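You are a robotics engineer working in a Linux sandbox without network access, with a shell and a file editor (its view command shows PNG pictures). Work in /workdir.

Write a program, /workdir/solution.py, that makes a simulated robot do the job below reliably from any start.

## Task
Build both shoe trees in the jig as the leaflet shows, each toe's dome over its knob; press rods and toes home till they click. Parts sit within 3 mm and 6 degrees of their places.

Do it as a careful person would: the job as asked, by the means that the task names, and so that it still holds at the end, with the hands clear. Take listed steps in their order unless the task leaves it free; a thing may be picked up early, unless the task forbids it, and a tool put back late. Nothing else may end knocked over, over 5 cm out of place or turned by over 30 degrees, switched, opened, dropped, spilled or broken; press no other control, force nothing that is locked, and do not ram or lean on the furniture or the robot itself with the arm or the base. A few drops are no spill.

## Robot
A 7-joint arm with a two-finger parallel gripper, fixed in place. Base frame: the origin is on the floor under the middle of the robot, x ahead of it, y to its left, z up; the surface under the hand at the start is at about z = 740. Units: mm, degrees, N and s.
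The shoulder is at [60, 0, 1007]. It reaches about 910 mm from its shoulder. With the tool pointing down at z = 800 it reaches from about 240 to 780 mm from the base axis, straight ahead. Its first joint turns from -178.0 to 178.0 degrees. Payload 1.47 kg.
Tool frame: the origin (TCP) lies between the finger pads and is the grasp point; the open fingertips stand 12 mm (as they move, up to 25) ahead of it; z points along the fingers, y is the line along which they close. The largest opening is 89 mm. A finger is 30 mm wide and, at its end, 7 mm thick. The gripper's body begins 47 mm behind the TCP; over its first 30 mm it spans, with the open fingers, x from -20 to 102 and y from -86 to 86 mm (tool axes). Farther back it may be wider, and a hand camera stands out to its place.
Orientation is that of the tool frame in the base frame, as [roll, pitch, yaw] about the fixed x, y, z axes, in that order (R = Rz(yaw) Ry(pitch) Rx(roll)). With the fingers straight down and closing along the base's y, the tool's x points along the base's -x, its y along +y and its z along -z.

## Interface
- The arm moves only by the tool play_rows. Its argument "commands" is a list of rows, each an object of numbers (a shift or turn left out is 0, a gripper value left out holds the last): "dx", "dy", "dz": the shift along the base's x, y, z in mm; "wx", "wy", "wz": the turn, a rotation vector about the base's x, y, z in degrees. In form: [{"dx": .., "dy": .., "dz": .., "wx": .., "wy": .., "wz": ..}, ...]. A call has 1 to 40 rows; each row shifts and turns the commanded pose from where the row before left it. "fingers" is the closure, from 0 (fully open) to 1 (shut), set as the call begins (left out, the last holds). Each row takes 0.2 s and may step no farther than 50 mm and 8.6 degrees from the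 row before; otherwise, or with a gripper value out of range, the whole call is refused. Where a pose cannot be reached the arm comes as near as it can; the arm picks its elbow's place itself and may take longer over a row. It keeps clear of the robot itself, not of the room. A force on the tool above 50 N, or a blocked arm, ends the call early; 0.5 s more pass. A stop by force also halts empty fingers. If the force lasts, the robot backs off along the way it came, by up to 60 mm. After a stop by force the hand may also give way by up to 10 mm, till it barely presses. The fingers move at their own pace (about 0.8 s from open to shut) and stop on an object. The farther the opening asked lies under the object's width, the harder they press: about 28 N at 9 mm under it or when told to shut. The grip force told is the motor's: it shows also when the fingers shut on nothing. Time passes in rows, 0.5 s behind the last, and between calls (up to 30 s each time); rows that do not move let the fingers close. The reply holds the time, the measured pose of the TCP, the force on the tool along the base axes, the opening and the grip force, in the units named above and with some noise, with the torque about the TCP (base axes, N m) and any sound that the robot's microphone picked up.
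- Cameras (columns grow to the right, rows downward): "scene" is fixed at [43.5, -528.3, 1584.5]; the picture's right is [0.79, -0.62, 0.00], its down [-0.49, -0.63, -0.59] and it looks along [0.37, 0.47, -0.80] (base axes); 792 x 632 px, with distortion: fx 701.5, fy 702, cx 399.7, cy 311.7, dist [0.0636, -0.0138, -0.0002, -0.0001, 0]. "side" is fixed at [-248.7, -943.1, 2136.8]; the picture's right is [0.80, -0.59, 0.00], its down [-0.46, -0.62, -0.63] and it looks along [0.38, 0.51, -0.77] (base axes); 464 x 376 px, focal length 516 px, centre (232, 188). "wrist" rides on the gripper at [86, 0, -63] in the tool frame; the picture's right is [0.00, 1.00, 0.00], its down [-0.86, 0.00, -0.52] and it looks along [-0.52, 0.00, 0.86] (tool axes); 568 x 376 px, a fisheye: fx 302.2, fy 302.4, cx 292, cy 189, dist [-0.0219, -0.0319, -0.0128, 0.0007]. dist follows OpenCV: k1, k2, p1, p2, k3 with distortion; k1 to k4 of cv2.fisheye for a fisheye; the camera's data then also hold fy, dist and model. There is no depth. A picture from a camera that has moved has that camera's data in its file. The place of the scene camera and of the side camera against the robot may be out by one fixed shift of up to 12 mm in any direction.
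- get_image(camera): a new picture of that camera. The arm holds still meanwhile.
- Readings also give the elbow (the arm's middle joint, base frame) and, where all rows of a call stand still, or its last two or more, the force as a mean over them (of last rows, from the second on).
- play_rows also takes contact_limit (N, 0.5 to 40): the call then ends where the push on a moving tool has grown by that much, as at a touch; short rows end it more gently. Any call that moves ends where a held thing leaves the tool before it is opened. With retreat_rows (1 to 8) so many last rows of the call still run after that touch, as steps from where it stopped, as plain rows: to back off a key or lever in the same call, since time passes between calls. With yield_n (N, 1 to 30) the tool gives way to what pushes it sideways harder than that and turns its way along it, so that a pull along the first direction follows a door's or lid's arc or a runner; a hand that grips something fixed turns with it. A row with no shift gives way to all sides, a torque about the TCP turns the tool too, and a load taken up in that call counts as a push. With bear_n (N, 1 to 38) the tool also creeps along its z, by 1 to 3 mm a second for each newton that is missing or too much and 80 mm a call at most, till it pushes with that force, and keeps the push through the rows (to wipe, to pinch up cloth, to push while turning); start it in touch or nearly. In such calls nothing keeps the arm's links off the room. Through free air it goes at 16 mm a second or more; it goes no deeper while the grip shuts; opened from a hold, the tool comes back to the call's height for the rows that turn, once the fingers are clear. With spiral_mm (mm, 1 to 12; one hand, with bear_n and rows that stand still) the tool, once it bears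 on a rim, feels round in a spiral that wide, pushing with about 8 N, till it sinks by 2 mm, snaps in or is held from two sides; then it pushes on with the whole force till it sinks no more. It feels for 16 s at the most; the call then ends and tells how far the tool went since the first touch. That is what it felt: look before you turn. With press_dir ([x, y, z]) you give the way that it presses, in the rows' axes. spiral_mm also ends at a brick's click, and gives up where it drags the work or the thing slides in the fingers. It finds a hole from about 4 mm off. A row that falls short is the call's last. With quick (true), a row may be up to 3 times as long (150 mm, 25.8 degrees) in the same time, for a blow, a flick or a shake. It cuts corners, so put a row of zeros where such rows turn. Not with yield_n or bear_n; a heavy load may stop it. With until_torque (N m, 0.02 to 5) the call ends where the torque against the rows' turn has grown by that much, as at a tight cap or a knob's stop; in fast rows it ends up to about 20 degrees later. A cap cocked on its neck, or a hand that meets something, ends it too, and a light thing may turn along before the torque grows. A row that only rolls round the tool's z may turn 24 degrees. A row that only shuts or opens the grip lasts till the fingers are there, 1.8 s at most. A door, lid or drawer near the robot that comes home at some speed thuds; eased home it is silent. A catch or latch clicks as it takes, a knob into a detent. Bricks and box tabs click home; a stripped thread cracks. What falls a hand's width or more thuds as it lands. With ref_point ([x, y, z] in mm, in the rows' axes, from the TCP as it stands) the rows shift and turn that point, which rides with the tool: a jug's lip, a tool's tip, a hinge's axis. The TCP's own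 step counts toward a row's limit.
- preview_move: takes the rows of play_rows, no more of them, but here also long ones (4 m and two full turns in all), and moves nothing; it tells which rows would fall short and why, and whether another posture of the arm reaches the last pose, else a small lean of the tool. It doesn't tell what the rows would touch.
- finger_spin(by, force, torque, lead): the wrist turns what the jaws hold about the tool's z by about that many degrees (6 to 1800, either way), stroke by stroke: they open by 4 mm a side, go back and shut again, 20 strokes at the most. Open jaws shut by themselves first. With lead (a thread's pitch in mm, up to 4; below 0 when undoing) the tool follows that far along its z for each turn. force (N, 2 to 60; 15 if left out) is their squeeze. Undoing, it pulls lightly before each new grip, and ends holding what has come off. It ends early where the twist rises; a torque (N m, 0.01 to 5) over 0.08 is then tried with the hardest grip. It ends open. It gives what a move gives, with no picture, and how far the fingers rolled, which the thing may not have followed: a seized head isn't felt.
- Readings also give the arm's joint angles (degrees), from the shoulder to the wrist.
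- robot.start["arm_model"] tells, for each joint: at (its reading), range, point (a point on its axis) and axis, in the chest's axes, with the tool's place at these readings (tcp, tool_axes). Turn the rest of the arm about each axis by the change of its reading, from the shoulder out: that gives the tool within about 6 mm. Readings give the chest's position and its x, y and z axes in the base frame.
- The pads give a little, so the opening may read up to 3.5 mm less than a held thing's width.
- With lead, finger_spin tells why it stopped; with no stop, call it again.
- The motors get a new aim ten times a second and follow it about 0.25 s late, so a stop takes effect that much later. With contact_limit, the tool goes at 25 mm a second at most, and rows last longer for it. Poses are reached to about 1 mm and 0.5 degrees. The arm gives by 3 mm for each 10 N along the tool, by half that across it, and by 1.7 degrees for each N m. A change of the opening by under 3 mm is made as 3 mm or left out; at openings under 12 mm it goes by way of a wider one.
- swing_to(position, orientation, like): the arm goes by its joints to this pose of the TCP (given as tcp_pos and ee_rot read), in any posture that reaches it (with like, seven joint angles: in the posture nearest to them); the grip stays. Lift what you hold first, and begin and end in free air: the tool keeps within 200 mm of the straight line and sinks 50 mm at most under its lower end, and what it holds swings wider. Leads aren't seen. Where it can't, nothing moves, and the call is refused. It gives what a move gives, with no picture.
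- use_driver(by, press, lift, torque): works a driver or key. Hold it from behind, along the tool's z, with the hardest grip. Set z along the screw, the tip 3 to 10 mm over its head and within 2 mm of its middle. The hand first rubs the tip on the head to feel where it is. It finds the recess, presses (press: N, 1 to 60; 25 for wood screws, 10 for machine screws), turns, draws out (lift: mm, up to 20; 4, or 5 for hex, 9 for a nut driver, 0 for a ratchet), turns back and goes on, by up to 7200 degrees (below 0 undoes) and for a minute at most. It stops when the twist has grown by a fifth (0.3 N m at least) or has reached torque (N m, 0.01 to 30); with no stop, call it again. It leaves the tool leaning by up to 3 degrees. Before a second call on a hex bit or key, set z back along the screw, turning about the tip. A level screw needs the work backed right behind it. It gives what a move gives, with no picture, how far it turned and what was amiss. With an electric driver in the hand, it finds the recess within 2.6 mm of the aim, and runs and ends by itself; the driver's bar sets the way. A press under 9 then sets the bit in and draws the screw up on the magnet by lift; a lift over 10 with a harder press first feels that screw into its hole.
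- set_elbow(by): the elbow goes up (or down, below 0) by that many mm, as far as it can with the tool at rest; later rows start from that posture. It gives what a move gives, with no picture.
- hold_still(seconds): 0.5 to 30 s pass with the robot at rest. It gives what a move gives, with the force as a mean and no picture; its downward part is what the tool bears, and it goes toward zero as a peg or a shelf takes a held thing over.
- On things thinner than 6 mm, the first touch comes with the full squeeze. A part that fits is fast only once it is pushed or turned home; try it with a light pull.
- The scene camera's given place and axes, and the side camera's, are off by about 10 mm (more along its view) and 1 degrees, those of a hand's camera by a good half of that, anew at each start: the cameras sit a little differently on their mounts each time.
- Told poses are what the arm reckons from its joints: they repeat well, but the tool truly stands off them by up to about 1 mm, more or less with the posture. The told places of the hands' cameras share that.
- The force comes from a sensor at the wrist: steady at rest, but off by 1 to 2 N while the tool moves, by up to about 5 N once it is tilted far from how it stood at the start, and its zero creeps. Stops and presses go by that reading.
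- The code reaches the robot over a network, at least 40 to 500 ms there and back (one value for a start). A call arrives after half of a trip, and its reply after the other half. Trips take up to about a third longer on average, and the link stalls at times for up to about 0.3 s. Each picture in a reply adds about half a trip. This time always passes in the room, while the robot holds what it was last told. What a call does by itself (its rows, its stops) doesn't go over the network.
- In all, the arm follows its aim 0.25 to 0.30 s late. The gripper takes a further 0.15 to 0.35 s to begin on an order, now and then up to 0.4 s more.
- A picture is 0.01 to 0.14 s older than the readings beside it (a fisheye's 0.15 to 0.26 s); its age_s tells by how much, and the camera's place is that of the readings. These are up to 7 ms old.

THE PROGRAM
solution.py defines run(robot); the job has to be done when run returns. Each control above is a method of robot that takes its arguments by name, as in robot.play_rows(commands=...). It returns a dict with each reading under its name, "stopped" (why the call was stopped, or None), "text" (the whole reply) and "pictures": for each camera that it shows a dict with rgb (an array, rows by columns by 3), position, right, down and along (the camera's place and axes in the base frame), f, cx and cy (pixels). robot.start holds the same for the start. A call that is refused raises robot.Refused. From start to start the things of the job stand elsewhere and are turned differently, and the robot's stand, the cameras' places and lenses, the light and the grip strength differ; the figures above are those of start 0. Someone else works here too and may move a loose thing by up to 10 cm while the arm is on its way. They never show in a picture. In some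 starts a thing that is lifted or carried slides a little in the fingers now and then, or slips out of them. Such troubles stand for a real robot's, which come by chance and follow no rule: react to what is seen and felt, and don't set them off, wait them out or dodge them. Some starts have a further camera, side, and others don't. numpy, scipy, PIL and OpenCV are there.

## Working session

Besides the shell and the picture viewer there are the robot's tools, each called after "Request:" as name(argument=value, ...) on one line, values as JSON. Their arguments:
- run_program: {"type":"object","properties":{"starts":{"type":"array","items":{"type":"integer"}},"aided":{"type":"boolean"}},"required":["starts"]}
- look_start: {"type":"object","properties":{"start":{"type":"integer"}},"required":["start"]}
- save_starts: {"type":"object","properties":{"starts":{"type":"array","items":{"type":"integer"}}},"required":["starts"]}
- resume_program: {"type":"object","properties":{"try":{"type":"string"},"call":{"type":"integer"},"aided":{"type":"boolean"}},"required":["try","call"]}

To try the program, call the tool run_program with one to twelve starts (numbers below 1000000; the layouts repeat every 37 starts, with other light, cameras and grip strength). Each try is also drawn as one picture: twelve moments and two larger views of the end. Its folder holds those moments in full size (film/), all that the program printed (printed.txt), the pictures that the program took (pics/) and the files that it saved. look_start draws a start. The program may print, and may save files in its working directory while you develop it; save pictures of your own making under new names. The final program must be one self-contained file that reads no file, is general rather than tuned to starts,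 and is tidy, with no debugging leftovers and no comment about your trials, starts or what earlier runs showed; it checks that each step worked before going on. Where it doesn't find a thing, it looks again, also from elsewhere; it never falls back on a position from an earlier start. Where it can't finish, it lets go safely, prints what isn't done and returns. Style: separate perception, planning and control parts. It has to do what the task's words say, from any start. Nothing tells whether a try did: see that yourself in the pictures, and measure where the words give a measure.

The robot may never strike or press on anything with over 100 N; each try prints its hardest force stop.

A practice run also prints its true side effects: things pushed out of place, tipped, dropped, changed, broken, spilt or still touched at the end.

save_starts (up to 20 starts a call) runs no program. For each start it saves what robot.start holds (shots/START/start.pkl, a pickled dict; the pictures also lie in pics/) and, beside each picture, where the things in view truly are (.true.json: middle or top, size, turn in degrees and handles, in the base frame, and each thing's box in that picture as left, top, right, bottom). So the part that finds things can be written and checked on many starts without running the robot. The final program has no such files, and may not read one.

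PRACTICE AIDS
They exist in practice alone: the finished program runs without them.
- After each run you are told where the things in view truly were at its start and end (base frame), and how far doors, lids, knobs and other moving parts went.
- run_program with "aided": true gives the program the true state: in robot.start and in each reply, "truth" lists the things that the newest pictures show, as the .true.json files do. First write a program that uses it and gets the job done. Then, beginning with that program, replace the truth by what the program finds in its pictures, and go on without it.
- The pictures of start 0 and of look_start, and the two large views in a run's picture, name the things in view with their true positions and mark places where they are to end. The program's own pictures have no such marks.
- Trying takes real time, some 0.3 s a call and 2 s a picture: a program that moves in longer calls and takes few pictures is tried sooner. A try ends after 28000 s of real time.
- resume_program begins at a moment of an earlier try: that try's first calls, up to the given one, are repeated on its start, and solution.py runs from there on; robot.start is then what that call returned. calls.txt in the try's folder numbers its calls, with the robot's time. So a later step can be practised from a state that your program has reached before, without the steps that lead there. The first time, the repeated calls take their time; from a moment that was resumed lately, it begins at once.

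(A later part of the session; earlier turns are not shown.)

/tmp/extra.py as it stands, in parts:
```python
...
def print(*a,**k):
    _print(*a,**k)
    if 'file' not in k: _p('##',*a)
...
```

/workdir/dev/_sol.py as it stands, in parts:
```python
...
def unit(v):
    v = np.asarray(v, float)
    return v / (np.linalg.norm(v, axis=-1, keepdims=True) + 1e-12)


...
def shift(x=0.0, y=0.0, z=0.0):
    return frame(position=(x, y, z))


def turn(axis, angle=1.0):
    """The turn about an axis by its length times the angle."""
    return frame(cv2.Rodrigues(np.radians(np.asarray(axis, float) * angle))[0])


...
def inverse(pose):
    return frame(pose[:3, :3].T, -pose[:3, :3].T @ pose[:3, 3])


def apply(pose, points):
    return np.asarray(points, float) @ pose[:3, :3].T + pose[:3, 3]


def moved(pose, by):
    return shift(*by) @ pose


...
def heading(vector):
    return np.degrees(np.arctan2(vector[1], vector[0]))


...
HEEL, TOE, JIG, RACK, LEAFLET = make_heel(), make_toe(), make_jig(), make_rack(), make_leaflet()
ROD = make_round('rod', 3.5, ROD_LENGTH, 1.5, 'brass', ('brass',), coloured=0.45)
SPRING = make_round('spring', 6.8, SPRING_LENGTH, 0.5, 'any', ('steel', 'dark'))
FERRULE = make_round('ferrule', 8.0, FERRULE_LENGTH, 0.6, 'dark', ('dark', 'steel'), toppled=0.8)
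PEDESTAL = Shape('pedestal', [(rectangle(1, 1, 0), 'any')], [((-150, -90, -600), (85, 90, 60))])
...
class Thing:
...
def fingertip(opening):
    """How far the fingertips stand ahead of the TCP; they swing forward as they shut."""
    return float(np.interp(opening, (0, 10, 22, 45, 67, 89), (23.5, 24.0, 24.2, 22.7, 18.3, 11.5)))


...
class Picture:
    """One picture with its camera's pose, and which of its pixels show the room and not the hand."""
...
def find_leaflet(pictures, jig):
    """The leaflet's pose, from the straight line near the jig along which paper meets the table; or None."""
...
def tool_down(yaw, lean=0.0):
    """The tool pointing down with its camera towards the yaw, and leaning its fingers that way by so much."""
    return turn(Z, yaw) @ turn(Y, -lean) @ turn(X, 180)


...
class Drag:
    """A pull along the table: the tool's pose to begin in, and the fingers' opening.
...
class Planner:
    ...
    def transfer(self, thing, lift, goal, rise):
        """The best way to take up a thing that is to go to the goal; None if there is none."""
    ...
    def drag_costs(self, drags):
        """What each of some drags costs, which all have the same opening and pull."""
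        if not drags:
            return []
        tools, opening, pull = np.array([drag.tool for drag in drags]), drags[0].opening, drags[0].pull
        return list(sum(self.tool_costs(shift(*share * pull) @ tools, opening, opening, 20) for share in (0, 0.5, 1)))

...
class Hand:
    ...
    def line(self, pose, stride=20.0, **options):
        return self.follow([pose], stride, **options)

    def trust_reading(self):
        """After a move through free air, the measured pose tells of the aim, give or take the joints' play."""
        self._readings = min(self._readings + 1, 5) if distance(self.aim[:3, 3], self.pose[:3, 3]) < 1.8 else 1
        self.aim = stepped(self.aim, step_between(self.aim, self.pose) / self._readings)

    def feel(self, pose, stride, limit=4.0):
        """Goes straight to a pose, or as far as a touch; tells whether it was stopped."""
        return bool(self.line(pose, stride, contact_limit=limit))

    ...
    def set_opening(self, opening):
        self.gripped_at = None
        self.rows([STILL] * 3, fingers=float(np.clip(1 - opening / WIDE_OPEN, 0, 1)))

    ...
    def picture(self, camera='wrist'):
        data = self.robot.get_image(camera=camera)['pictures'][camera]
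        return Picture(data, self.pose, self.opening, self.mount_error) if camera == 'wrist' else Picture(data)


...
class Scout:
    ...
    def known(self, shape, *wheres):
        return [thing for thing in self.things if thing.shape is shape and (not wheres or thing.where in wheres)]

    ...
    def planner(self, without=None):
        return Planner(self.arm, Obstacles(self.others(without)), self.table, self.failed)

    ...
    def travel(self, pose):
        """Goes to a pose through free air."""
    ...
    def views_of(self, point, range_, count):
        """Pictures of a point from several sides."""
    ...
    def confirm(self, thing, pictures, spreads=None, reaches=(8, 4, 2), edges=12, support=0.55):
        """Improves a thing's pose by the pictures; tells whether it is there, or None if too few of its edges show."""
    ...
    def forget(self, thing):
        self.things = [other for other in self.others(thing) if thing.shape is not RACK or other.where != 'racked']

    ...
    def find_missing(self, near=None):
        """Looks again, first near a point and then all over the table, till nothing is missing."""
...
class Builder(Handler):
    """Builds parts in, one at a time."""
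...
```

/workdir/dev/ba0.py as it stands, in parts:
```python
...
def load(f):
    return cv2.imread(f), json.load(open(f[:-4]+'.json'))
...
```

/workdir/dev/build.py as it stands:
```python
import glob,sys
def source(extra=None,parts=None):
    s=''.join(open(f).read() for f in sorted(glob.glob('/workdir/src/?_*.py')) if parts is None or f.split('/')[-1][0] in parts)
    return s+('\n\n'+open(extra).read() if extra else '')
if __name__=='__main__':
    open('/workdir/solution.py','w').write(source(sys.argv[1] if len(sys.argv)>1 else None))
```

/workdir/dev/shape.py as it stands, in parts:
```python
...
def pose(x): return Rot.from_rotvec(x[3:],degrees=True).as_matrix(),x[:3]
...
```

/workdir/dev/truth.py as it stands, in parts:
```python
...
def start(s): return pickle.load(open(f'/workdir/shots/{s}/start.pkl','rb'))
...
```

```bash
cd /workdir && cat > dev/x_wall.py <<'E'
def _state(robot,run,pic):
    st=_pk.load(open('/workdir/shots/72/start.pkl','rb')); L=_pk.load(open('/workdir/runs/'+run+'/log.pkl','rb')); e=L[pic]
    SH={s.name:s for s in (HEEL,TOE,ROD,SPRING,FERRULE,JIG,RACK,LEAFLET,PEDESTAL)}
    robot.start.update({k:st[k] for k in ('arm_model','chest axes','chest position') if k not in robot.start})
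    b=Builder(robot); b.things=[Thing(SH[n],p,w) for n,p,w in e['things']]; b.table=e['table']; b.jig=b.known(JIG)[0]; b.hand.mount_error=e['mount']
    def pic_of(x):
        d=dict(x['data']); d['rgb']=cv2.imdecode(d['rgb'],1); return Picture(d,x['tool'],x['opening'],e['mount'])
    b.known(LEAFLET)[0].pose=find_leaflet([pic_of(x) for x in L[:11]],b.jig.pose)
    return b
E
cat > /tmp/x1.py <<'E'
def run(robot):
    b=_state(robot,'037_start221',88); hand=b.hand
    try:
        b.find_missing(np.array([560,480,740.])); rod=b.known(ROD,'loose')[0]; lf=b.known(LEAFLET)[0]
        b.confirm(rod,b.views_of(rod.centre,220,2))
        W=shift(*lf.pose[:2,3],740)@turn(Z,heading(lf.pose[:,0])); inl=lambda p:apply(inverse(W),p).round(1)
        ends=apply(rod.pose,[(0,0,54.5),(0,0,-54.5)]); print('ends',inl(ends).tolist())
        end=max(ends,key=lambda p:inl(p)[0]); ahead=unit(rod.centre-end); out=unit(np.cross(ahead,Z)); out*=np.sign(out@W[:3,1])
        P=b.planner(rod)
        for yaw in (0,10,-10,15,-15):
            tool=moved(tool_down(heading(out)+yaw),np.r_[end[:2],741.5]-14*ahead-1.5*out)@shift(15,0,-fingertip(0))
            pull=80*(ahead*np.cos(.26)+out*np.sin(.26)); c=P.drag_costs([Drag(tool,0,pull,True)])[0]; print(yaw,c)
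            if np.isfinite(c): break
        hand.set_opening(0); b.travel(moved(tool,30*Z))
        hand.feel(moved(tool,-3*Z),1.5); hand.line(moved(hand.aim,2*Z)); hand.picture()
        for k in range(2): hand.feel(moved(hand.aim,pull/2),4,8); hand.picture()
        hand.line(moved(hand.aim,-4*unit(pull)),4); hand.line(moved(hand.aim,30*Z),10); hand.trust_reading()
        b.forget(rod); b.find_missing(rod.centre+pull); rod=b.known(ROD,'loose')[0]
        print('ends',inl(apply(rod.pose,[(0,0,54.5),(0,0,-54.5)])).tolist())
        heel=b.known(HEEL)[1]; tr=b.planner(rod).transfer(rod,35,heel.pose@shift(14,0,29),37.5); print(tr and (tr.cost,tr.final))
    finally: _pk.dump(_LOG,open('log.pkl','wb'))
E
cat dev/log.py dev/x_wall.py /tmp/x1.py > /tmp/extra.py; python3 dev/build.py /tmp/extra.py
```

```text
(no output)
```

Request:
resume_program(try="runs/037_start221", call=285, aided=true)

```text
start 221: the program ran to its end; ended at 595 s after 47 calls; force stops 0; side effects: none; picture: runs/038_start221/film.png
truly, at the start (base frame, mm): heel block middle [177.0, 312.0, 775.0], turned 121.0 degrees; coil spring middle [607.0, 198.0, 790.0], turned 131.0 degrees; spring ferrule middle [393.0, 119.0, 746.0], turned 174.0 degrees; coil spring middle [634.0, 168.0, 790.0], turned 131.0 degrees; spring ferrule middle [565.0, 363.0, 746.0], turned -131.0 degrees; heel block middle [139.0, 541.0, 775.0], turned -167.0 degrees; coil spring middle [660.0, 138.0, 790.0], turned 131.0 degrees; spring ferrule middle [623.0, 301.0, 746.0], turned 98.0 degrees; coil spring middle [686.0, 107.0, 790.0], turned 131.0 degrees; spring ferrule middle [409.0, 167.0, 746.0], turned -131.0 degrees; brass rod middle [643.0, 229.0, 799.0], turned 131.0 degrees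; brass rod middle [670.0, 199.0, 799.0], turned 131.0 degrees; toe block middle [398.0, 548.0, 755.0], turned 92.0 degrees; brass rod middle [696.0, 169.0, 799.0], turned 131.0 degrees; brass rod middle [722.0, 139.0, 799.0], turned 131.0 degrees; toe block middle [265.0, 657.0, 755.0], turned 127.0 degrees
truly, at the end (base frame, mm): heel block middle [435.0, 259.0, 791.0], turned -46.0 degrees; coil spring middle [607.0, 198.0, 790.0], turned 131.0 degrees; spring ferrule middle [393.0, 119.0, 746.0], turned 174.0 degrees; coil spring middle [633.0, 168.0, 790.0], turned 131.0 degrees; spring ferrule middle [565.0, 363.0, 746.0], turned -131.0 degrees; heel block middle [329.0, 365.0, 791.0], turned -43.0 degrees; coil spring middle [660.0, 138.0, 790.0], turned 131.0 degrees; spring ferrule middle [623.0, 301.0, 746.0], turned 98.0 degrees; coil spring middle [686.0, 107.0, 790.0], turned 131.0 degrees; spring ferrule middle [409.0, 167.0, 746.0], turned -131.0 degrees; brass rod middle [346.0, 362.0, 855.0], turned -164.0 degrees; brass rod middle [452.0, 256.0, 855.0], turned -45.0 degrees; toe block middle [398.0, 548.0, 755.0], turned 92.0 degrees; brass rod middle [432.0, 276.0, 855.0], turned 180.0 degrees; brass rod middle [584.0, 482.0, 743.0], turned 45.0 degrees; toe block middle [265.0, 657.0, 755.0], turned 127.0 degrees
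ends [[3.8, -2.5, 3.5], [112.7, 2.3, 3.5]]
0 inf
10 inf
-10 inf
15 inf
-15 inf
ends [[-15.8, -0.6, 3.5], [93.1, 4.3, 3.5]]
None
```

```bash
cd /workdir && ls && ls src dev && wc -l src/*.py && awk 'length>120' src/*.py | head; python3 dev/build.py dev/log.py && wc -l solution.py
```

```text
dev
out
pics
runs
shots
solution.py
src
start0
dev:
S.py
_sol.py
audit.py
ba0.py
ba1.py
build.py
ed.py
fit1.py
lib.py
log.py
mont.py
shape.py
show.py
t_cal.py
t_carry.py
t_far.py
t_find.py
t_heel.py
t_jig.py
t_leaf.py
t_plan.py
t_refind.py
t_rod.py
t_shots.py
t_small.py
t_wall.py
t_yaw.py
tr.sh
truth.py
x1.py
x2.py
x3.py
x_drag.py
x_drop.py
x_press.py
x_resume.py
x_wall.py

src:
a_base.py
b_things.py
c_see.py
d_plan.py
e_control.py
f_job.py
    91 src/a_base.py
   206 src/b_things.py
   516 src/c_see.py
   562 src/d_plan.py
   134 src/e_control.py
   582 src/f_job.py
  2091 total
2163 solution.py
```

```bash
cd /workdir && cat src/f_job.py
```

```text
# ======================================================================================
# The job
# ======================================================================================

@dataclass
class Part:
    """How a kind of part is built in."""
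    shape: Shape
    count: int
    height: float              # of its place, over the jig's origin for a heel and else over the heel's
    lift: float                # so far up it is clear of where it stood
    entry: float               # so far over its place it meets what it goes into
    slack: tuple               # how far it may shift along, and turn about, the tool's axes in the fingers
    top: tuple = None          # where it is pressed home, if it clicks


PARTS = {part.shape: part for part in (        # in the leaflet's order
    Part(HEEL, 2, PLATE_HEIGHT + HEEL_HEIGHT, 30, 34.5, (4, 1.5, 5, 2, 6, 3)),
    Part(ROD, 4, 29.0, 35, 25.5, (0.3, 1, 0.3, 0.5, 0.3, 0.01), (0, 0, ROD_LENGTH / 2)),
    Part(SPRING, 4, SPRING_LENGTH / 2, 50, 83.5, (0.3, 1, 0.3, 0.5, 0.3, 0.01)),
    Part(FERRULE, 4, SPRING_LENGTH + FERRULE_LENGTH / 2, 25, 38.5, (0.3, 1, 0.3, 0.5, 0.3, 0.01)),
    Part(TOE, 2, SPRING_LENGTH + FERRULE_LENGTH, 30, 26.5, (4, 1.5, 5, 2, 6, 3), (0, -9, 126)))}
HOVER = 12.0                   # a part is looked at from this far over its entry
REACH = 950.0                  # nothing farther from the shoulder can be one of the job's things
PATIENCE = 900.0               # seconds for one part
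SAG = 25.0                     # a part that has slipped may hang this much farther out of the fingers

# Where to try in turn for a part's place: offsets along the pads, where a part can slide, and across them.
SEARCH = [(0, 0), (0, 0), (2, 0), (-2, 0), (4, 0), (-4, 0), (0, 2), (0, -2), (6, 0), (-6, 0), (8, 0), (-8, 0),
          (2.5, 2), (-2.5, -2), (2.5, -2), (-2.5, 2)]


@dataclass
class Load:
    """What the hand holds."""
    shape: Shape
    grip: Grip
    pose: np.ndarray           # in the tool frame


class Scout:
    """Takes the hand through free air, looks with its camera, and keeps track of what stands where."""

    def __init__(self, robot):
        self.hand = Hand(robot)
        self.arm = ArmModel(robot.start)
        self.router = Router(self.arm)
        self.things = [Thing(PEDESTAL, shift(*self.arm.shoulder), 'fixed')]
        self.table = self.jig = self.load = None
        self.failed, self.doubted = [], []

    def known(self, shape, *wheres):
        return [thing for thing in self.things if thing.shape is shape and (not wheres or thing.where in wheres)]

    def others(self, without=None):
        return [thing for thing in self.things if thing is not without]

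    def missing(self, shape):
        count = PARTS[shape].count if shape in PARTS else 1
        return count - len(self.known(shape)) - (self.load is not None and self.load.shape is shape)

    def planner(self, without=None):
        return Planner(self.arm, Obstacles(self.others(without)), self.table, self.failed)

    def straighten_arm(self):
        """Brings the elbow back on top, from where it has wandered."""
        joints = self.hand.joints
        if abs(joints[2]) > 12 or joints[0] > self.arm.high[0]:
            upright = self.arm.solve_near(self.hand.pose[None], [joints + joints[2] * np.eye(7)[0]])[0]
            if not np.isnan(upright[0]):
                self.hand.swing(self.hand.pose, upright)

    def travel(self, pose):
        """Goes to a pose through free air."""
        hand, load, balls, carried = self.hand, self.load, hand_balls(self.hand.opening), None
        if load:
            sags = (0,) if hand.gripped_at else (0, SAG)
            balls = np.vstack([balls] + [balls_of(load.shape, shift(z=sag) @ load.pose) for sag in sags])
            carried = apply(load.pose, load.shape.centre)
        else:
            self.straighten_arm()
        goal, obstacles = self.arm.solve(pose[None])[0], Obstacles(self.things)
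        way = None if np.isnan(goal[0]) else self.router.route(hand.joints, goal, obstacles, balls, carried)
        if way is None:
            raise Trouble('there is no clear way')
        stopped = hand.follow([*self.arm.forward(way[1:-1])[0], pose], 30.0 if load else 40.0)
        if not stopped and 2 < distance(hand.pose[:3, 3], pose[:3, 3]) < 15:
            hand.trust_reading()
            stopped = hand.feel(pose, 5)
        hand.trust_reading()
        if stopped or distance(hand.pose[:3, 3], pose[:3, 3]) > 4:
            slipped = load and not hand.gripped_at
            raise Trouble('it slipped in the fingers' if slipped else 'the arm was held up on its way')

    def views(self, poses, count=None):
        """Pictures from so many of the poses as can be reached with room to spare."""
        pictures = []
        for pose in poses:
            if len(pictures) != count and Obstacles(self.things).room(pose[None], hand_balls(WIDE_OPEN))[0] > 15:
                with contextlib.suppress(Trouble):
                    self.travel(pose)
                    if self.hand.opening < WIDE_OPEN - 10:
                        self.hand.set_opening(WIDE_OPEN)
                    pictures.append(self.hand.picture())
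        return pictures

    def views_of(self, point, range_, count):
        """Pictures of a point from several sides."""
        away = heading(point - self.arm.shoulder)
        angles = itertools.product((0, 60, -60, 120, -120), (15, 35, 50))
        poses = {}
        for yaw, lean in angles:
            pose = looking_at(point, away + yaw, lean, range_)
            if yaw not in poses and not np.isnan(self.arm.solve(pose[None])[0, 0]):
                poses[yaw] = pose
        return self.views(poses.values(), count)

    def sweep(self, yaw, ahead):
        """Pictures of the whole table, along a line so far ahead of the jig."""
        away = heading(-self.jig.pose[:, 1])
        return self.views([looking_at(apply(self.jig.pose, (x, -ahead, 0)), away + yaw, 30, 440)
                           for x in range(-400, 401, 200)])

    def start_posture(self, pose):
        """Goes from the posture that the arm came in to one with the elbow on top."""
        joints = self.hand.joints
        upright = np.array([[joints[0], 3, joints[2], 85, 0, 90, joints[6]],
                            [joints[0] + joints[2], 3, 0, 85, 0, 90, joints[6] / 2]])
        if not self.hand.swing(pose, self.arm.solve(pose[None])[0]):
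            for posture, tool in zip(upright, self.arm.forward(upright)[0]):
                self.hand.swing(tool, posture)

    def sight_jig(self):
        """Roughly finds the jig, with the fixed cameras or else by looking all round; ends over it."""
        def best_of(pictures):
            found = [find for find in map(find_jig, pictures) if find and find[1].support > 0.4]
            return max(found, key=lambda find: find[1].edges)[0] if found else None

        hand, shoulder = self.hand, self.arm.shoulder
        hand.line(moved(hand.pose, (1130 - hand.pose[2, 3]) * Z), 40)
        fixed = [camera for camera in hand.robot.start['pictures'] if camera != 'wrist']
        jig = best_of([Picture(hand.robot.start['pictures'][camera]) for camera in fixed])
        away = heading(hand.pose[:3, 3] - shoulder if jig is None else -jig[:, 1])
        spots = [(*apply(shift(*shoulder) @ turn(Z, away + yaw), (500, 0, 0))[:2], TABLE_Z)
                 for yaw in (0, 45, -45, 90, -90)]
        self.start_posture(looking_at(spots[0] if jig is None else jig[:3, 3], away, 30, 440))
        for spot in spots:
            if jig is None:
                jig = best_of(self.views_of(np.array(spot), 440, 1) + [hand.picture(camera) for camera in fixed])
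        if jig is None:
            raise Stuck('the jig was not found')
        self.jig = Thing(JIG, jig, 'fixed')

    def calibrate(self, pictures):
        self.hand.mount_error, self.jig.pose, fit = calibrate(pictures, self.jig.pose, self.hand.mount_error)
        if fit.support < 0.5:
            raise Stuck('the jig was not made out')
        for picture in pictures:
            picture.correct(self.hand.mount_error)

    def survey(self):
        """Finds everything on the table, and how the hand's camera sits."""
        self.sight_jig()
        self.things.append(self.jig)
        wide = self.sweep(0, 0)
        self.calibrate(wide)
        self.table = find_table(wide)
        if self.table is None:
            raise Stuck('the table was not made out')
        self.take_stock(wide)
        self.find_missing()
        away = heading(-self.jig.pose[:, 1])
        close = self.views([looking_at(apply(self.jig.pose, 25 * Z), away + yaw, lean, 240)
                            for yaw, lean in ((-125, 0), (-65, 10), (0, 30), (0, 0), (65, 10), (125, 0))])
        self.calibrate(wide + close)
        for leaflet in self.known(LEAFLET):
            leaflet.pose = refine_leaflet(wide + close, leaflet.pose)
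        for thing in self.things:
            if thing.where == 'loose' and self.confirm(thing, wide + close, support=0.75) is False:
                self.forget(thing)
        self.take_stock(wide + close)
        self.find_missing()

    def confirm(self, thing, pictures, spreads=None, reaches=(8, 4, 2), edges=12, support=0.55):
        """Improves a thing's pose by the pictures; tells whether it is there, or None if too few of its edges show."""
        views = [picture for picture in pictures if picture.has_view_of(thing.centre)]
        if not views:
            return None
        shape, others = thing.shape, self.others(thing)
        pose, fit = refine(views, shape, thing.pose, spreads or shape.freedom(thing.pose), reaches, others)
        if not spreads and fit.support < 0.85:
            settled = shape.settled(thing.pose, thing.level)
            anew = refine(views, shape, settled, shape.freedom(thing.pose), (14, *reaches), others)
            pose, fit = anew if anew[1].support > fit.support else (pose, fit)
        if fit.sought < edges:
            return None
        if fit.support < support:
            return False
        for other in self.things:
            if thing.shape is RACK and other.where == 'racked':
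                other.pose = pose @ inverse(thing.pose) @ other.pose
        thing.pose = pose
        return True

    def forget(self, thing):
        self.things = [other for other in self.others(thing) if thing.shape is not RACK or other.where != 'racked']

    def doubt(self, thing):
        """Forgets a thing that a close look does not show; the next search passes over what looks like it there."""
        self.forget(thing)
        self.doubted.append(thing)
        raise Trouble('it is not where it was')

    def take_in(self, found):
        for thing in found:
            doubted = any(other.shape is thing.shape and distance(other.centre, thing.centre) < 6
                          for other in self.doubted)
            new = not any(overlap(thing, other) for other in self.known(thing.shape))
            if self.missing(thing.shape) and new and not doubted and distance(thing.centre, self.arm.shoulder) < REACH:
                self.things.append(thing)

    def take_stock(self, pictures):
        """Adds the missing things that the pictures show; gives the loose parts among them."""
        before = list(self.things)
        leaflet = find_leaflet(pictures, self.jig.pose) if self.missing(LEAFLET) else None
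        if leaflet is not None:
            self.things.append(Thing(LEAFLET, leaflet, 'fixed'))
        new_rack = find_rack(pictures, self.things[1:], self.table) if self.missing(RACK) else None
        if new_rack:
            self.things.append(new_rack)
        racks = self.known(RACK)
        for rack, shape in itertools.product(racks, filter(self.missing, (ROD, SPRING))):
            likely = sorted(racked(shape, rack.pose), key=lambda thing: -presence(pictures, thing))
            self.take_in(thing for thing in likely if new_rack or self.is_seen(thing, pictures))
        for shapes in ([HEEL, TOE], [FERRULE]) + ([ROD], [SPRING]) * len(racks):
            if any(map(self.missing, shapes)):
                supports = [*racks, self.jig] if shapes[0].round and self.known(HEEL, 'built in') else []
                self.take_in(find_things(pictures, shapes, self.things[1:], self.table, supports))
        return [thing for thing in self.things
                if thing not in before and thing.where == 'loose' and thing.shape in PARTS]

    def is_seen(self, thing, pictures, support=0.62):
        """Whether the pictures show both the colour and the edges of a thing where it may be."""
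        spreads = (1, 1, 2, 0.5, 0.5, 0.01 if thing.shape.round else 2)
        return (presence(pictures, thing) > 0.15
                and bool(self.confirm(thing, pictures, spreads, (5, 3, 2), support=support)))

    def look_closer(self, thing, lenient):
        """Checks a new find from close by, and replaces it by what shows there."""
        close = self.views_of(thing.centre, 170 + thing.shape.radius, 3)
        if len(close) < 2:
            return
        self.forget(thing)
        for other in self.take_stock(close):
            if distance(other.centre, thing.centre) > 60:
                self.forget(other)
        if all(distance(other.centre, thing.centre) > 60 for other in self.known(thing.shape, 'loose', 'racked')):
            kept = self.missing(thing.shape) and (lenient or self.is_seen(thing, close, 0.75))
            (self.things if kept else self.doubted).append(thing)

    def search(self, pictures, lenient):
        """Forgets the loose things that the pictures show to be gone, and takes in the missing ones that they show."""
        for thing in self.things:
            if thing.where == 'loose' and self.confirm(thing, pictures) is False:
                self.forget(thing)
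        for _ in range(3):
            for thing in self.take_stock(pictures):
                self.look_closer(thing, lenient)

    def find_missing(self, near=None):
        """Looks again, first near a point and then all over the table, till nothing is missing."""
        looks = [functools.partial(self.sweep, yaw, ahead) for yaw, ahead in ((0, 60), (45, -60), (-45, 0))]
        if near is not None:
            looks.insert(0, functools.partial(self.views_of, np.r_[near[:2], TABLE_Z], 300, 2))
        for look in looks:
            if any(map(self.missing, (LEAFLET, RACK, *PARTS))):
                if look is looks[-1]:
                    self.doubted.clear()
                self.search(look(), look is looks[-1])


class Handler(Scout):
    """Takes things up and puts them down."""

    def load_pose(self):
        return self.hand.pose @ self.load.pose

    def inspect(self):
        """Sees how the load sits in the fingers; gives the picture, with the load blanked out."""
        hand, load = self.hand, self.load
        picture = hand.picture()
        near, far = (refine([picture], load.shape, self.load_pose(), PARTS[load.shape].slack, reaches, axes=hand.pose)
                     for reaches in ((4, 2), (14, 8, 4, 2)))
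        pose, fit = far if far[1].support > max(0.7, near[1].support + 0.05) else near
        if fit.support > 0.6:
            load.pose = inverse(hand.pose) @ pose
        elif load.grip.fits and not load.shape.round:
            hand.gripped_at = None
        if not hand.gripped_at:
            raise Trouble('it slipped in the fingers')
        picture.clear[picture.covered(Thing(load.shape, self.load_pose()).solids, 4)] = 0
        return picture

    def approach(self, thing, transfer):
        """Goes near a thing and looks at it; gives the tool's pose for the grip, or None if the plan is out of date."""
        before = thing.pose
        self.hand.set_opening(transfer.grip.opening)
        self.travel(transfer.tool @ shift(z=-BACK_OFF))
        pictures = [self.hand.picture()]
        for rack in self.known(RACK) * (thing.where == 'racked'):
            if self.confirm(rack, pictures) is False:
                self.forget(rack)
                raise Trouble('the rack is not where it was')
        if not self.confirm(thing, pictures, (1.5, 1.5, 0.3, 0.3, 0.3, 0.01) if thing.where == 'racked' else None):
            self.doubt(thing)
        tool = thing.pose @ inverse(before) @ transfer.tool
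        change = step_between(transfer.tool, tool)
        return tool if np.linalg.norm(change[:3]) < 5 and np.linalg.norm(change[3:]) < 9 else None

    def take(self, thing, tool, grip):
        """Closes in on a thing, grips it and lifts it clear; failing that, leaves it where it was."""
        hand = self.hand
        hand.line(tool @ shift(z=10 - BACK_OFF))
        hand.trust_reading()
        if hand.feel(tool @ shift(z=-5), 5, 6) or hand.feel(tool, 1.5):
            hand.line(moved(hand.aim, 0.5 * Z))
        self.forget(thing)
        gripping, in_hand = hand.aim, inverse(hand.pose) @ thing.pose
        seen = Thing(thing.shape, thing.pose)
        there = (self.confirm(seen, [hand.picture()], (2, 2, 0.3, 0.3, 0.3, 2), (6, 3, 2)) is not False
                 and distance(seen.centre, thing.centre) < 3 and distance(hand.pose[:3, 3], tool[:3, 3]) < 3.5)
        if there and hand.grip(grip.width):
            hand.line(moved(gripping, PARTS[thing.shape].lift * Z), 10)
            if hand.gripped_at:
                self.load = Load(thing.shape, grip, in_hand)
                self.inspect()
                return
            if not hand.is_empty():
                hand.feel(gripping, 1.5)
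        hand.set_opening(grip.opening)
        hand.line(hand.aim @ shift(z=-BACK_OFF))
        if thing.where == 'racked':
            self.things.append(thing)
        raise Trouble('it did not stay between the fingers' if there else 'it was not between the fingers')

    def release(self, where):
        """Lets the load go where it is and backs away."""
        thing = Thing(self.load.shape, self.load_pose(), where)
        self.hand.set_opening(self.load.grip.opening)
        self.load = None
        self.things.append(thing)
        self.hand.line(self.hand.aim @ shift(z=-BACK_OFF))
        return thing

    def put_down(self, tool):
        """Sets the load on the table, where it would be with the tool at this pose."""
        hand, place = self.hand, tool @ self.load.pose
        leeway = 0 if hand.gripped_at else SAG
        self.travel(moved(tool, (30 + leeway) * Z))
        if hand.gripped_at:
            self.inspect()
        tool = place @ inverse(self.load.pose)
        if not hand.feel(moved(tool, 6 * Z), 5, 5):
            hand.feel(moved(tool, -8 * Z), 1)
        if hand.gripped_at and hand.pose[2, 3] > tool[2, 3] + 10:
            self.failed.append(tool)
            raise Trouble('something is in the way on the table')
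        sure = hand.gripped_at
        thing = self.release('loose')
        thing.pose = thing.shape.settled(thing.pose)
        if not sure:
            self.forget(thing)
            self.find_missing(thing.centre)

    def put_away(self):
        """Lets go of the load on a free part of the table."""
        tool = self.planner().parking(self.load.shape, self.load.pose, self.load.grip, self.hand.pose[:3, 3])
        if tool is None:
            raise Trouble('there is no place to put it down')
        self.put_down(tool)

    def drag(self, thing):
        """Pulls a thing that cannot be gripped into the open, with the fingertips."""
        if not self.confirm(thing, self.views_of(thing.centre, 220, 2)):
            self.doubt(thing)
        hand, plan = self.hand, self.planner(thing).dragging(thing)
        if plan is None:
            self.forget(thing)
            raise Trouble('the hand cannot get at it')
        self.failed.append(plan.tool)
        hand.set_opening(plan.opening)
        self.travel(moved(plan.tool, 30 * Z))
        if plan.raking:
            hand.feel(moved(plan.tool, -3 * Z), 1.5)
            hand.line(moved(hand.aim, 2 * Z))
            hand.feel(moved(hand.aim, plan.pull), 4, 8)
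            hand.line(moved(hand.aim, -4 * unit(plan.pull)), 4)
        elif hand.feel(moved(plan.tool, -12 * Z), 1.2):
            hand.line(moved(hand.aim, -3.5 * Z), 1)
            hand.feel(moved(hand.aim, plan.pull), 4, 15)
        hand.line(moved(hand.aim, 30 * Z), 10)
        hand.trust_reading()
        self.forget(thing)
        self.find_missing(thing.centre + plan.pull / 2)

    def fetch(self, shape, goal):
        """Ends with a part of this shape in the hand, gripped so that it can go to the goal."""
        lift, rise = PARTS[shape].lift, PARTS[shape].entry + HOVER
        for _ in range(8):
            if not self.known(shape, 'loose', 'racked'):
                self.find_missing()
            things = self.known(shape, 'loose', 'racked')
            if not things:
                raise Stuck(f'no more {shape.name}s are to be found')
            plans = [(plan, thing) for thing in things
                     if (plan := self.planner(thing).transfer(thing, lift, goal, rise))]
            if not plans:
                self.drag(min(things, key=lambda thing: distance(thing.centre, self.arm.shoulder)))
                continue
            transfer, thing = min(plans, key=lambda plan: plan[0].cost)
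            self.failed.append(transfer.tool)        # till it has worked
            tool = self.approach(thing, transfer)
            if tool is not None:
                self.take(thing, tool, transfer.grip)
            self.failed.pop()
            if tool is None:
                continue
            if transfer.final:
                return
            tool = self.planner().stopover(shape, self.load.pose, transfer.grip, thing.centre, goal, rise)
            if tool is None:
                raise Trouble('there is no place to put it down for a new grip')
            self.put_down(tool)
        raise Trouble('no fit grip was reached')


class Builder(Handler):
    """Builds parts in, one at a time."""

    def places_for(self, shape):
        """Where parts of a shape go: each as what it goes into, and its pose in that thing's frame."""
        height, heels = PARTS[shape].height, self.known(HEEL, 'built in')
        if shape is HEEL:
            return [(self.jig, shift(x, 0, height)) for x in (-SOCKET_X, SOCKET_X)]
        if shape is TOE:        # a heel has play in its socket, so its toe is squared half way to the jig
            return [(heel, shift(z=height) @ turn(Z, rotation_between(heel.pose, self.jig.pose)[2] / 2))
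                    for heel in heels]
        return [(heel, shift(x, 0, height)) for heel in heels for x in (-HOLE_X, HOLE_X)]

    def insert(self, base, place):
        """Lowers the load into its place, given in the frame of what it goes into, till it touches bottom."""
        hand, load = self.hand, self.load
        entry = PARTS[load.shape].entry
        costs, tools = self.planner().leaving(load.shape, load.pose, load.grip, [base.pose @ place], entry + HOVER)
        if np.isinf(costs[0]) or not load.grip.fits:
            self.put_away()
            raise Trouble('it cannot be built in as it is gripped')
        place = inverse(base.pose) @ tools[0] @ load.pose
        closing = unit(tools[0, :3, 1] * (1, 1, 0))

        def tool_at(height, along=0, across=0):
            offset = height * Z + along * np.cross(closing, Z) + across * closing
            return moved(base.pose @ place @ inverse(load.pose), offset)

        self.travel(tool_at(entry + HOVER))
        for aside in SEARCH:
            picture = self.inspect()
            if load.shape is not TOE:
                self.confirm(base, [picture], (2, 2, 0.2, 0.1, 0.1, 2), (5, 3, 2), edges=55)
            hand.line(tool_at(entry + HOVER - 3, *aside), 5)
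            hand.trust_reading()
            if not hand.feel(tool_at(entry - 9, *aside), 1.2) and not hand.feel(tool_at(7, *aside), 4):
                hand.feel(tool_at(-6, *aside), 1.2)
            if (self.load_pose() - base.pose @ place)[2, 3] < entry - 7 or hand.is_empty():
                return
            hand.line(tool_at(entry + HOVER), 5)
        hand.gripped_at = None
        raise Trouble('it did not go in')

    def stands(self, thing):
        """Whether a thing is seen at its pose; failing that from here, it is looked at from other sides."""
        return (self.is_seen(thing, [self.hand.picture()])
                or any(self.is_seen(thing, [picture]) for picture in self.views_of(thing.centre, 190, 3)))

    def press_home(self, thing):
        """Presses on a part's top with the shut fingertips."""
        hand = self.hand
        tool = self.planner(thing).pressing(apply(thing.pose, PARTS[thing.shape].top), hand.pose)
        if tool is None:
            raise Trouble('its top is out of reach')
        hand.set_opening(0)
        self.travel(moved(tool, 25 * Z))
        if hand.feel(moved(tool, 8 * Z), 4) or hand.feel(moved(tool, -4 * Z), 1.2):
            hand.press(40, hand.pose[2, 3] - tool[2, 3] + 2)
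        hand.line(moved(tool, 50 * Z), 10)

    def build_in(self, shape, base, place):
        """Gets a part into its place, whatever goes wrong on the way."""
        hand, part = self.hand, PARTS[shape]
        thing, clicks, troubled, deadline = None, hand.clicks, False, hand.time + PATIENCE
        for _ in range(12):
            if hand.time > deadline:
                break
            try:
                if troubled:
                    thing = self.recover(shape, base.pose @ place) or thing
                if thing is None:
                    if not self.load:
                        self.fetch(shape, base.pose @ place)
                    clicks = hand.clicks
                    self.insert(base, place)
                    if part.top and hand.gripped_at:
                        hand.press(16, (self.load_pose() - base.pose @ place)[2, 3] + 5)
                    thing = self.release('built in')
                    thing.pose = base.pose @ place
                if not self.stands(thing):
                    self.forget(thing)
                    thing = None
                    raise Trouble('it is not seen in its place')
                if part.top and hand.clicks == clicks:
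                    self.press_home(thing)
                    if hand.clicks == clicks:
                        raise Trouble('it did not click')
                return
            except Trouble as trouble:
                print(f'Trouble with a {shape.name}: {trouble}.')
                troubled = True
        raise Stuck(f'a {shape.name} could not be built in')

    def recover(self, shape, goal):
        """Comes clear after a mishap, puts down what has slipped in the fingers, and finds what has gone astray.

        Gives the part, if it has dropped into its own place.
        """
        hand = self.hand
        near = hand.pose[:3, 3]
        if self.load and hand.is_empty():
            self.load = None
        hand.feel(moved(hand.aim, 30 * Z), 5, 10)
        if self.load and not hand.gripped_at:
            self.put_away()
        if self.missing(shape) and not self.load and distance(near[:2], goal[:2, 3]) < 130:
            thing = Thing(shape, goal, 'built in')
            self.things.append(thing)
            if self.stands(thing):
                return thing
            self.forget(thing)
        if not self.load:
            self.find_missing(near)
        return None

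    def withdraw(self):
        """Lets go of what is held, and takes the hand well clear of the work."""
        if self.load and self.hand.is_empty():
            self.load = None
        for _ in range(3):
            with contextlib.suppress(Trouble):
                if self.load:
                    self.put_away()
                self.travel(looking_at(apply(self.jig.pose, 100 * Z), heading(-self.jig.pose[:, 1]), 40, 380))
                return self.hand.set_opening(WIDE_OPEN)


def run(robot):
    builder, undone = Builder(robot), list(PARTS)
    try:
        builder.survey()
        for shape in PARTS:
            for base, place in builder.places_for(shape):
                builder.build_in(shape, base, place)
            undone.remove(shape)
        if not all(map(builder.stands, builder.known(TOE, 'built in'))):
            undone.append(TOE)
            raise Stuck('a toe is no longer seen in its place')
    except (Stuck, robot.Refused) as trouble:
        print(f'Stopped, as {trouble}. Not done: the {", ".join(shape.name + "s" for shape in undone)}.')
    else:
        print('Both shoe trees are built.')
    if builder.jig:
        builder.withdraw()
```

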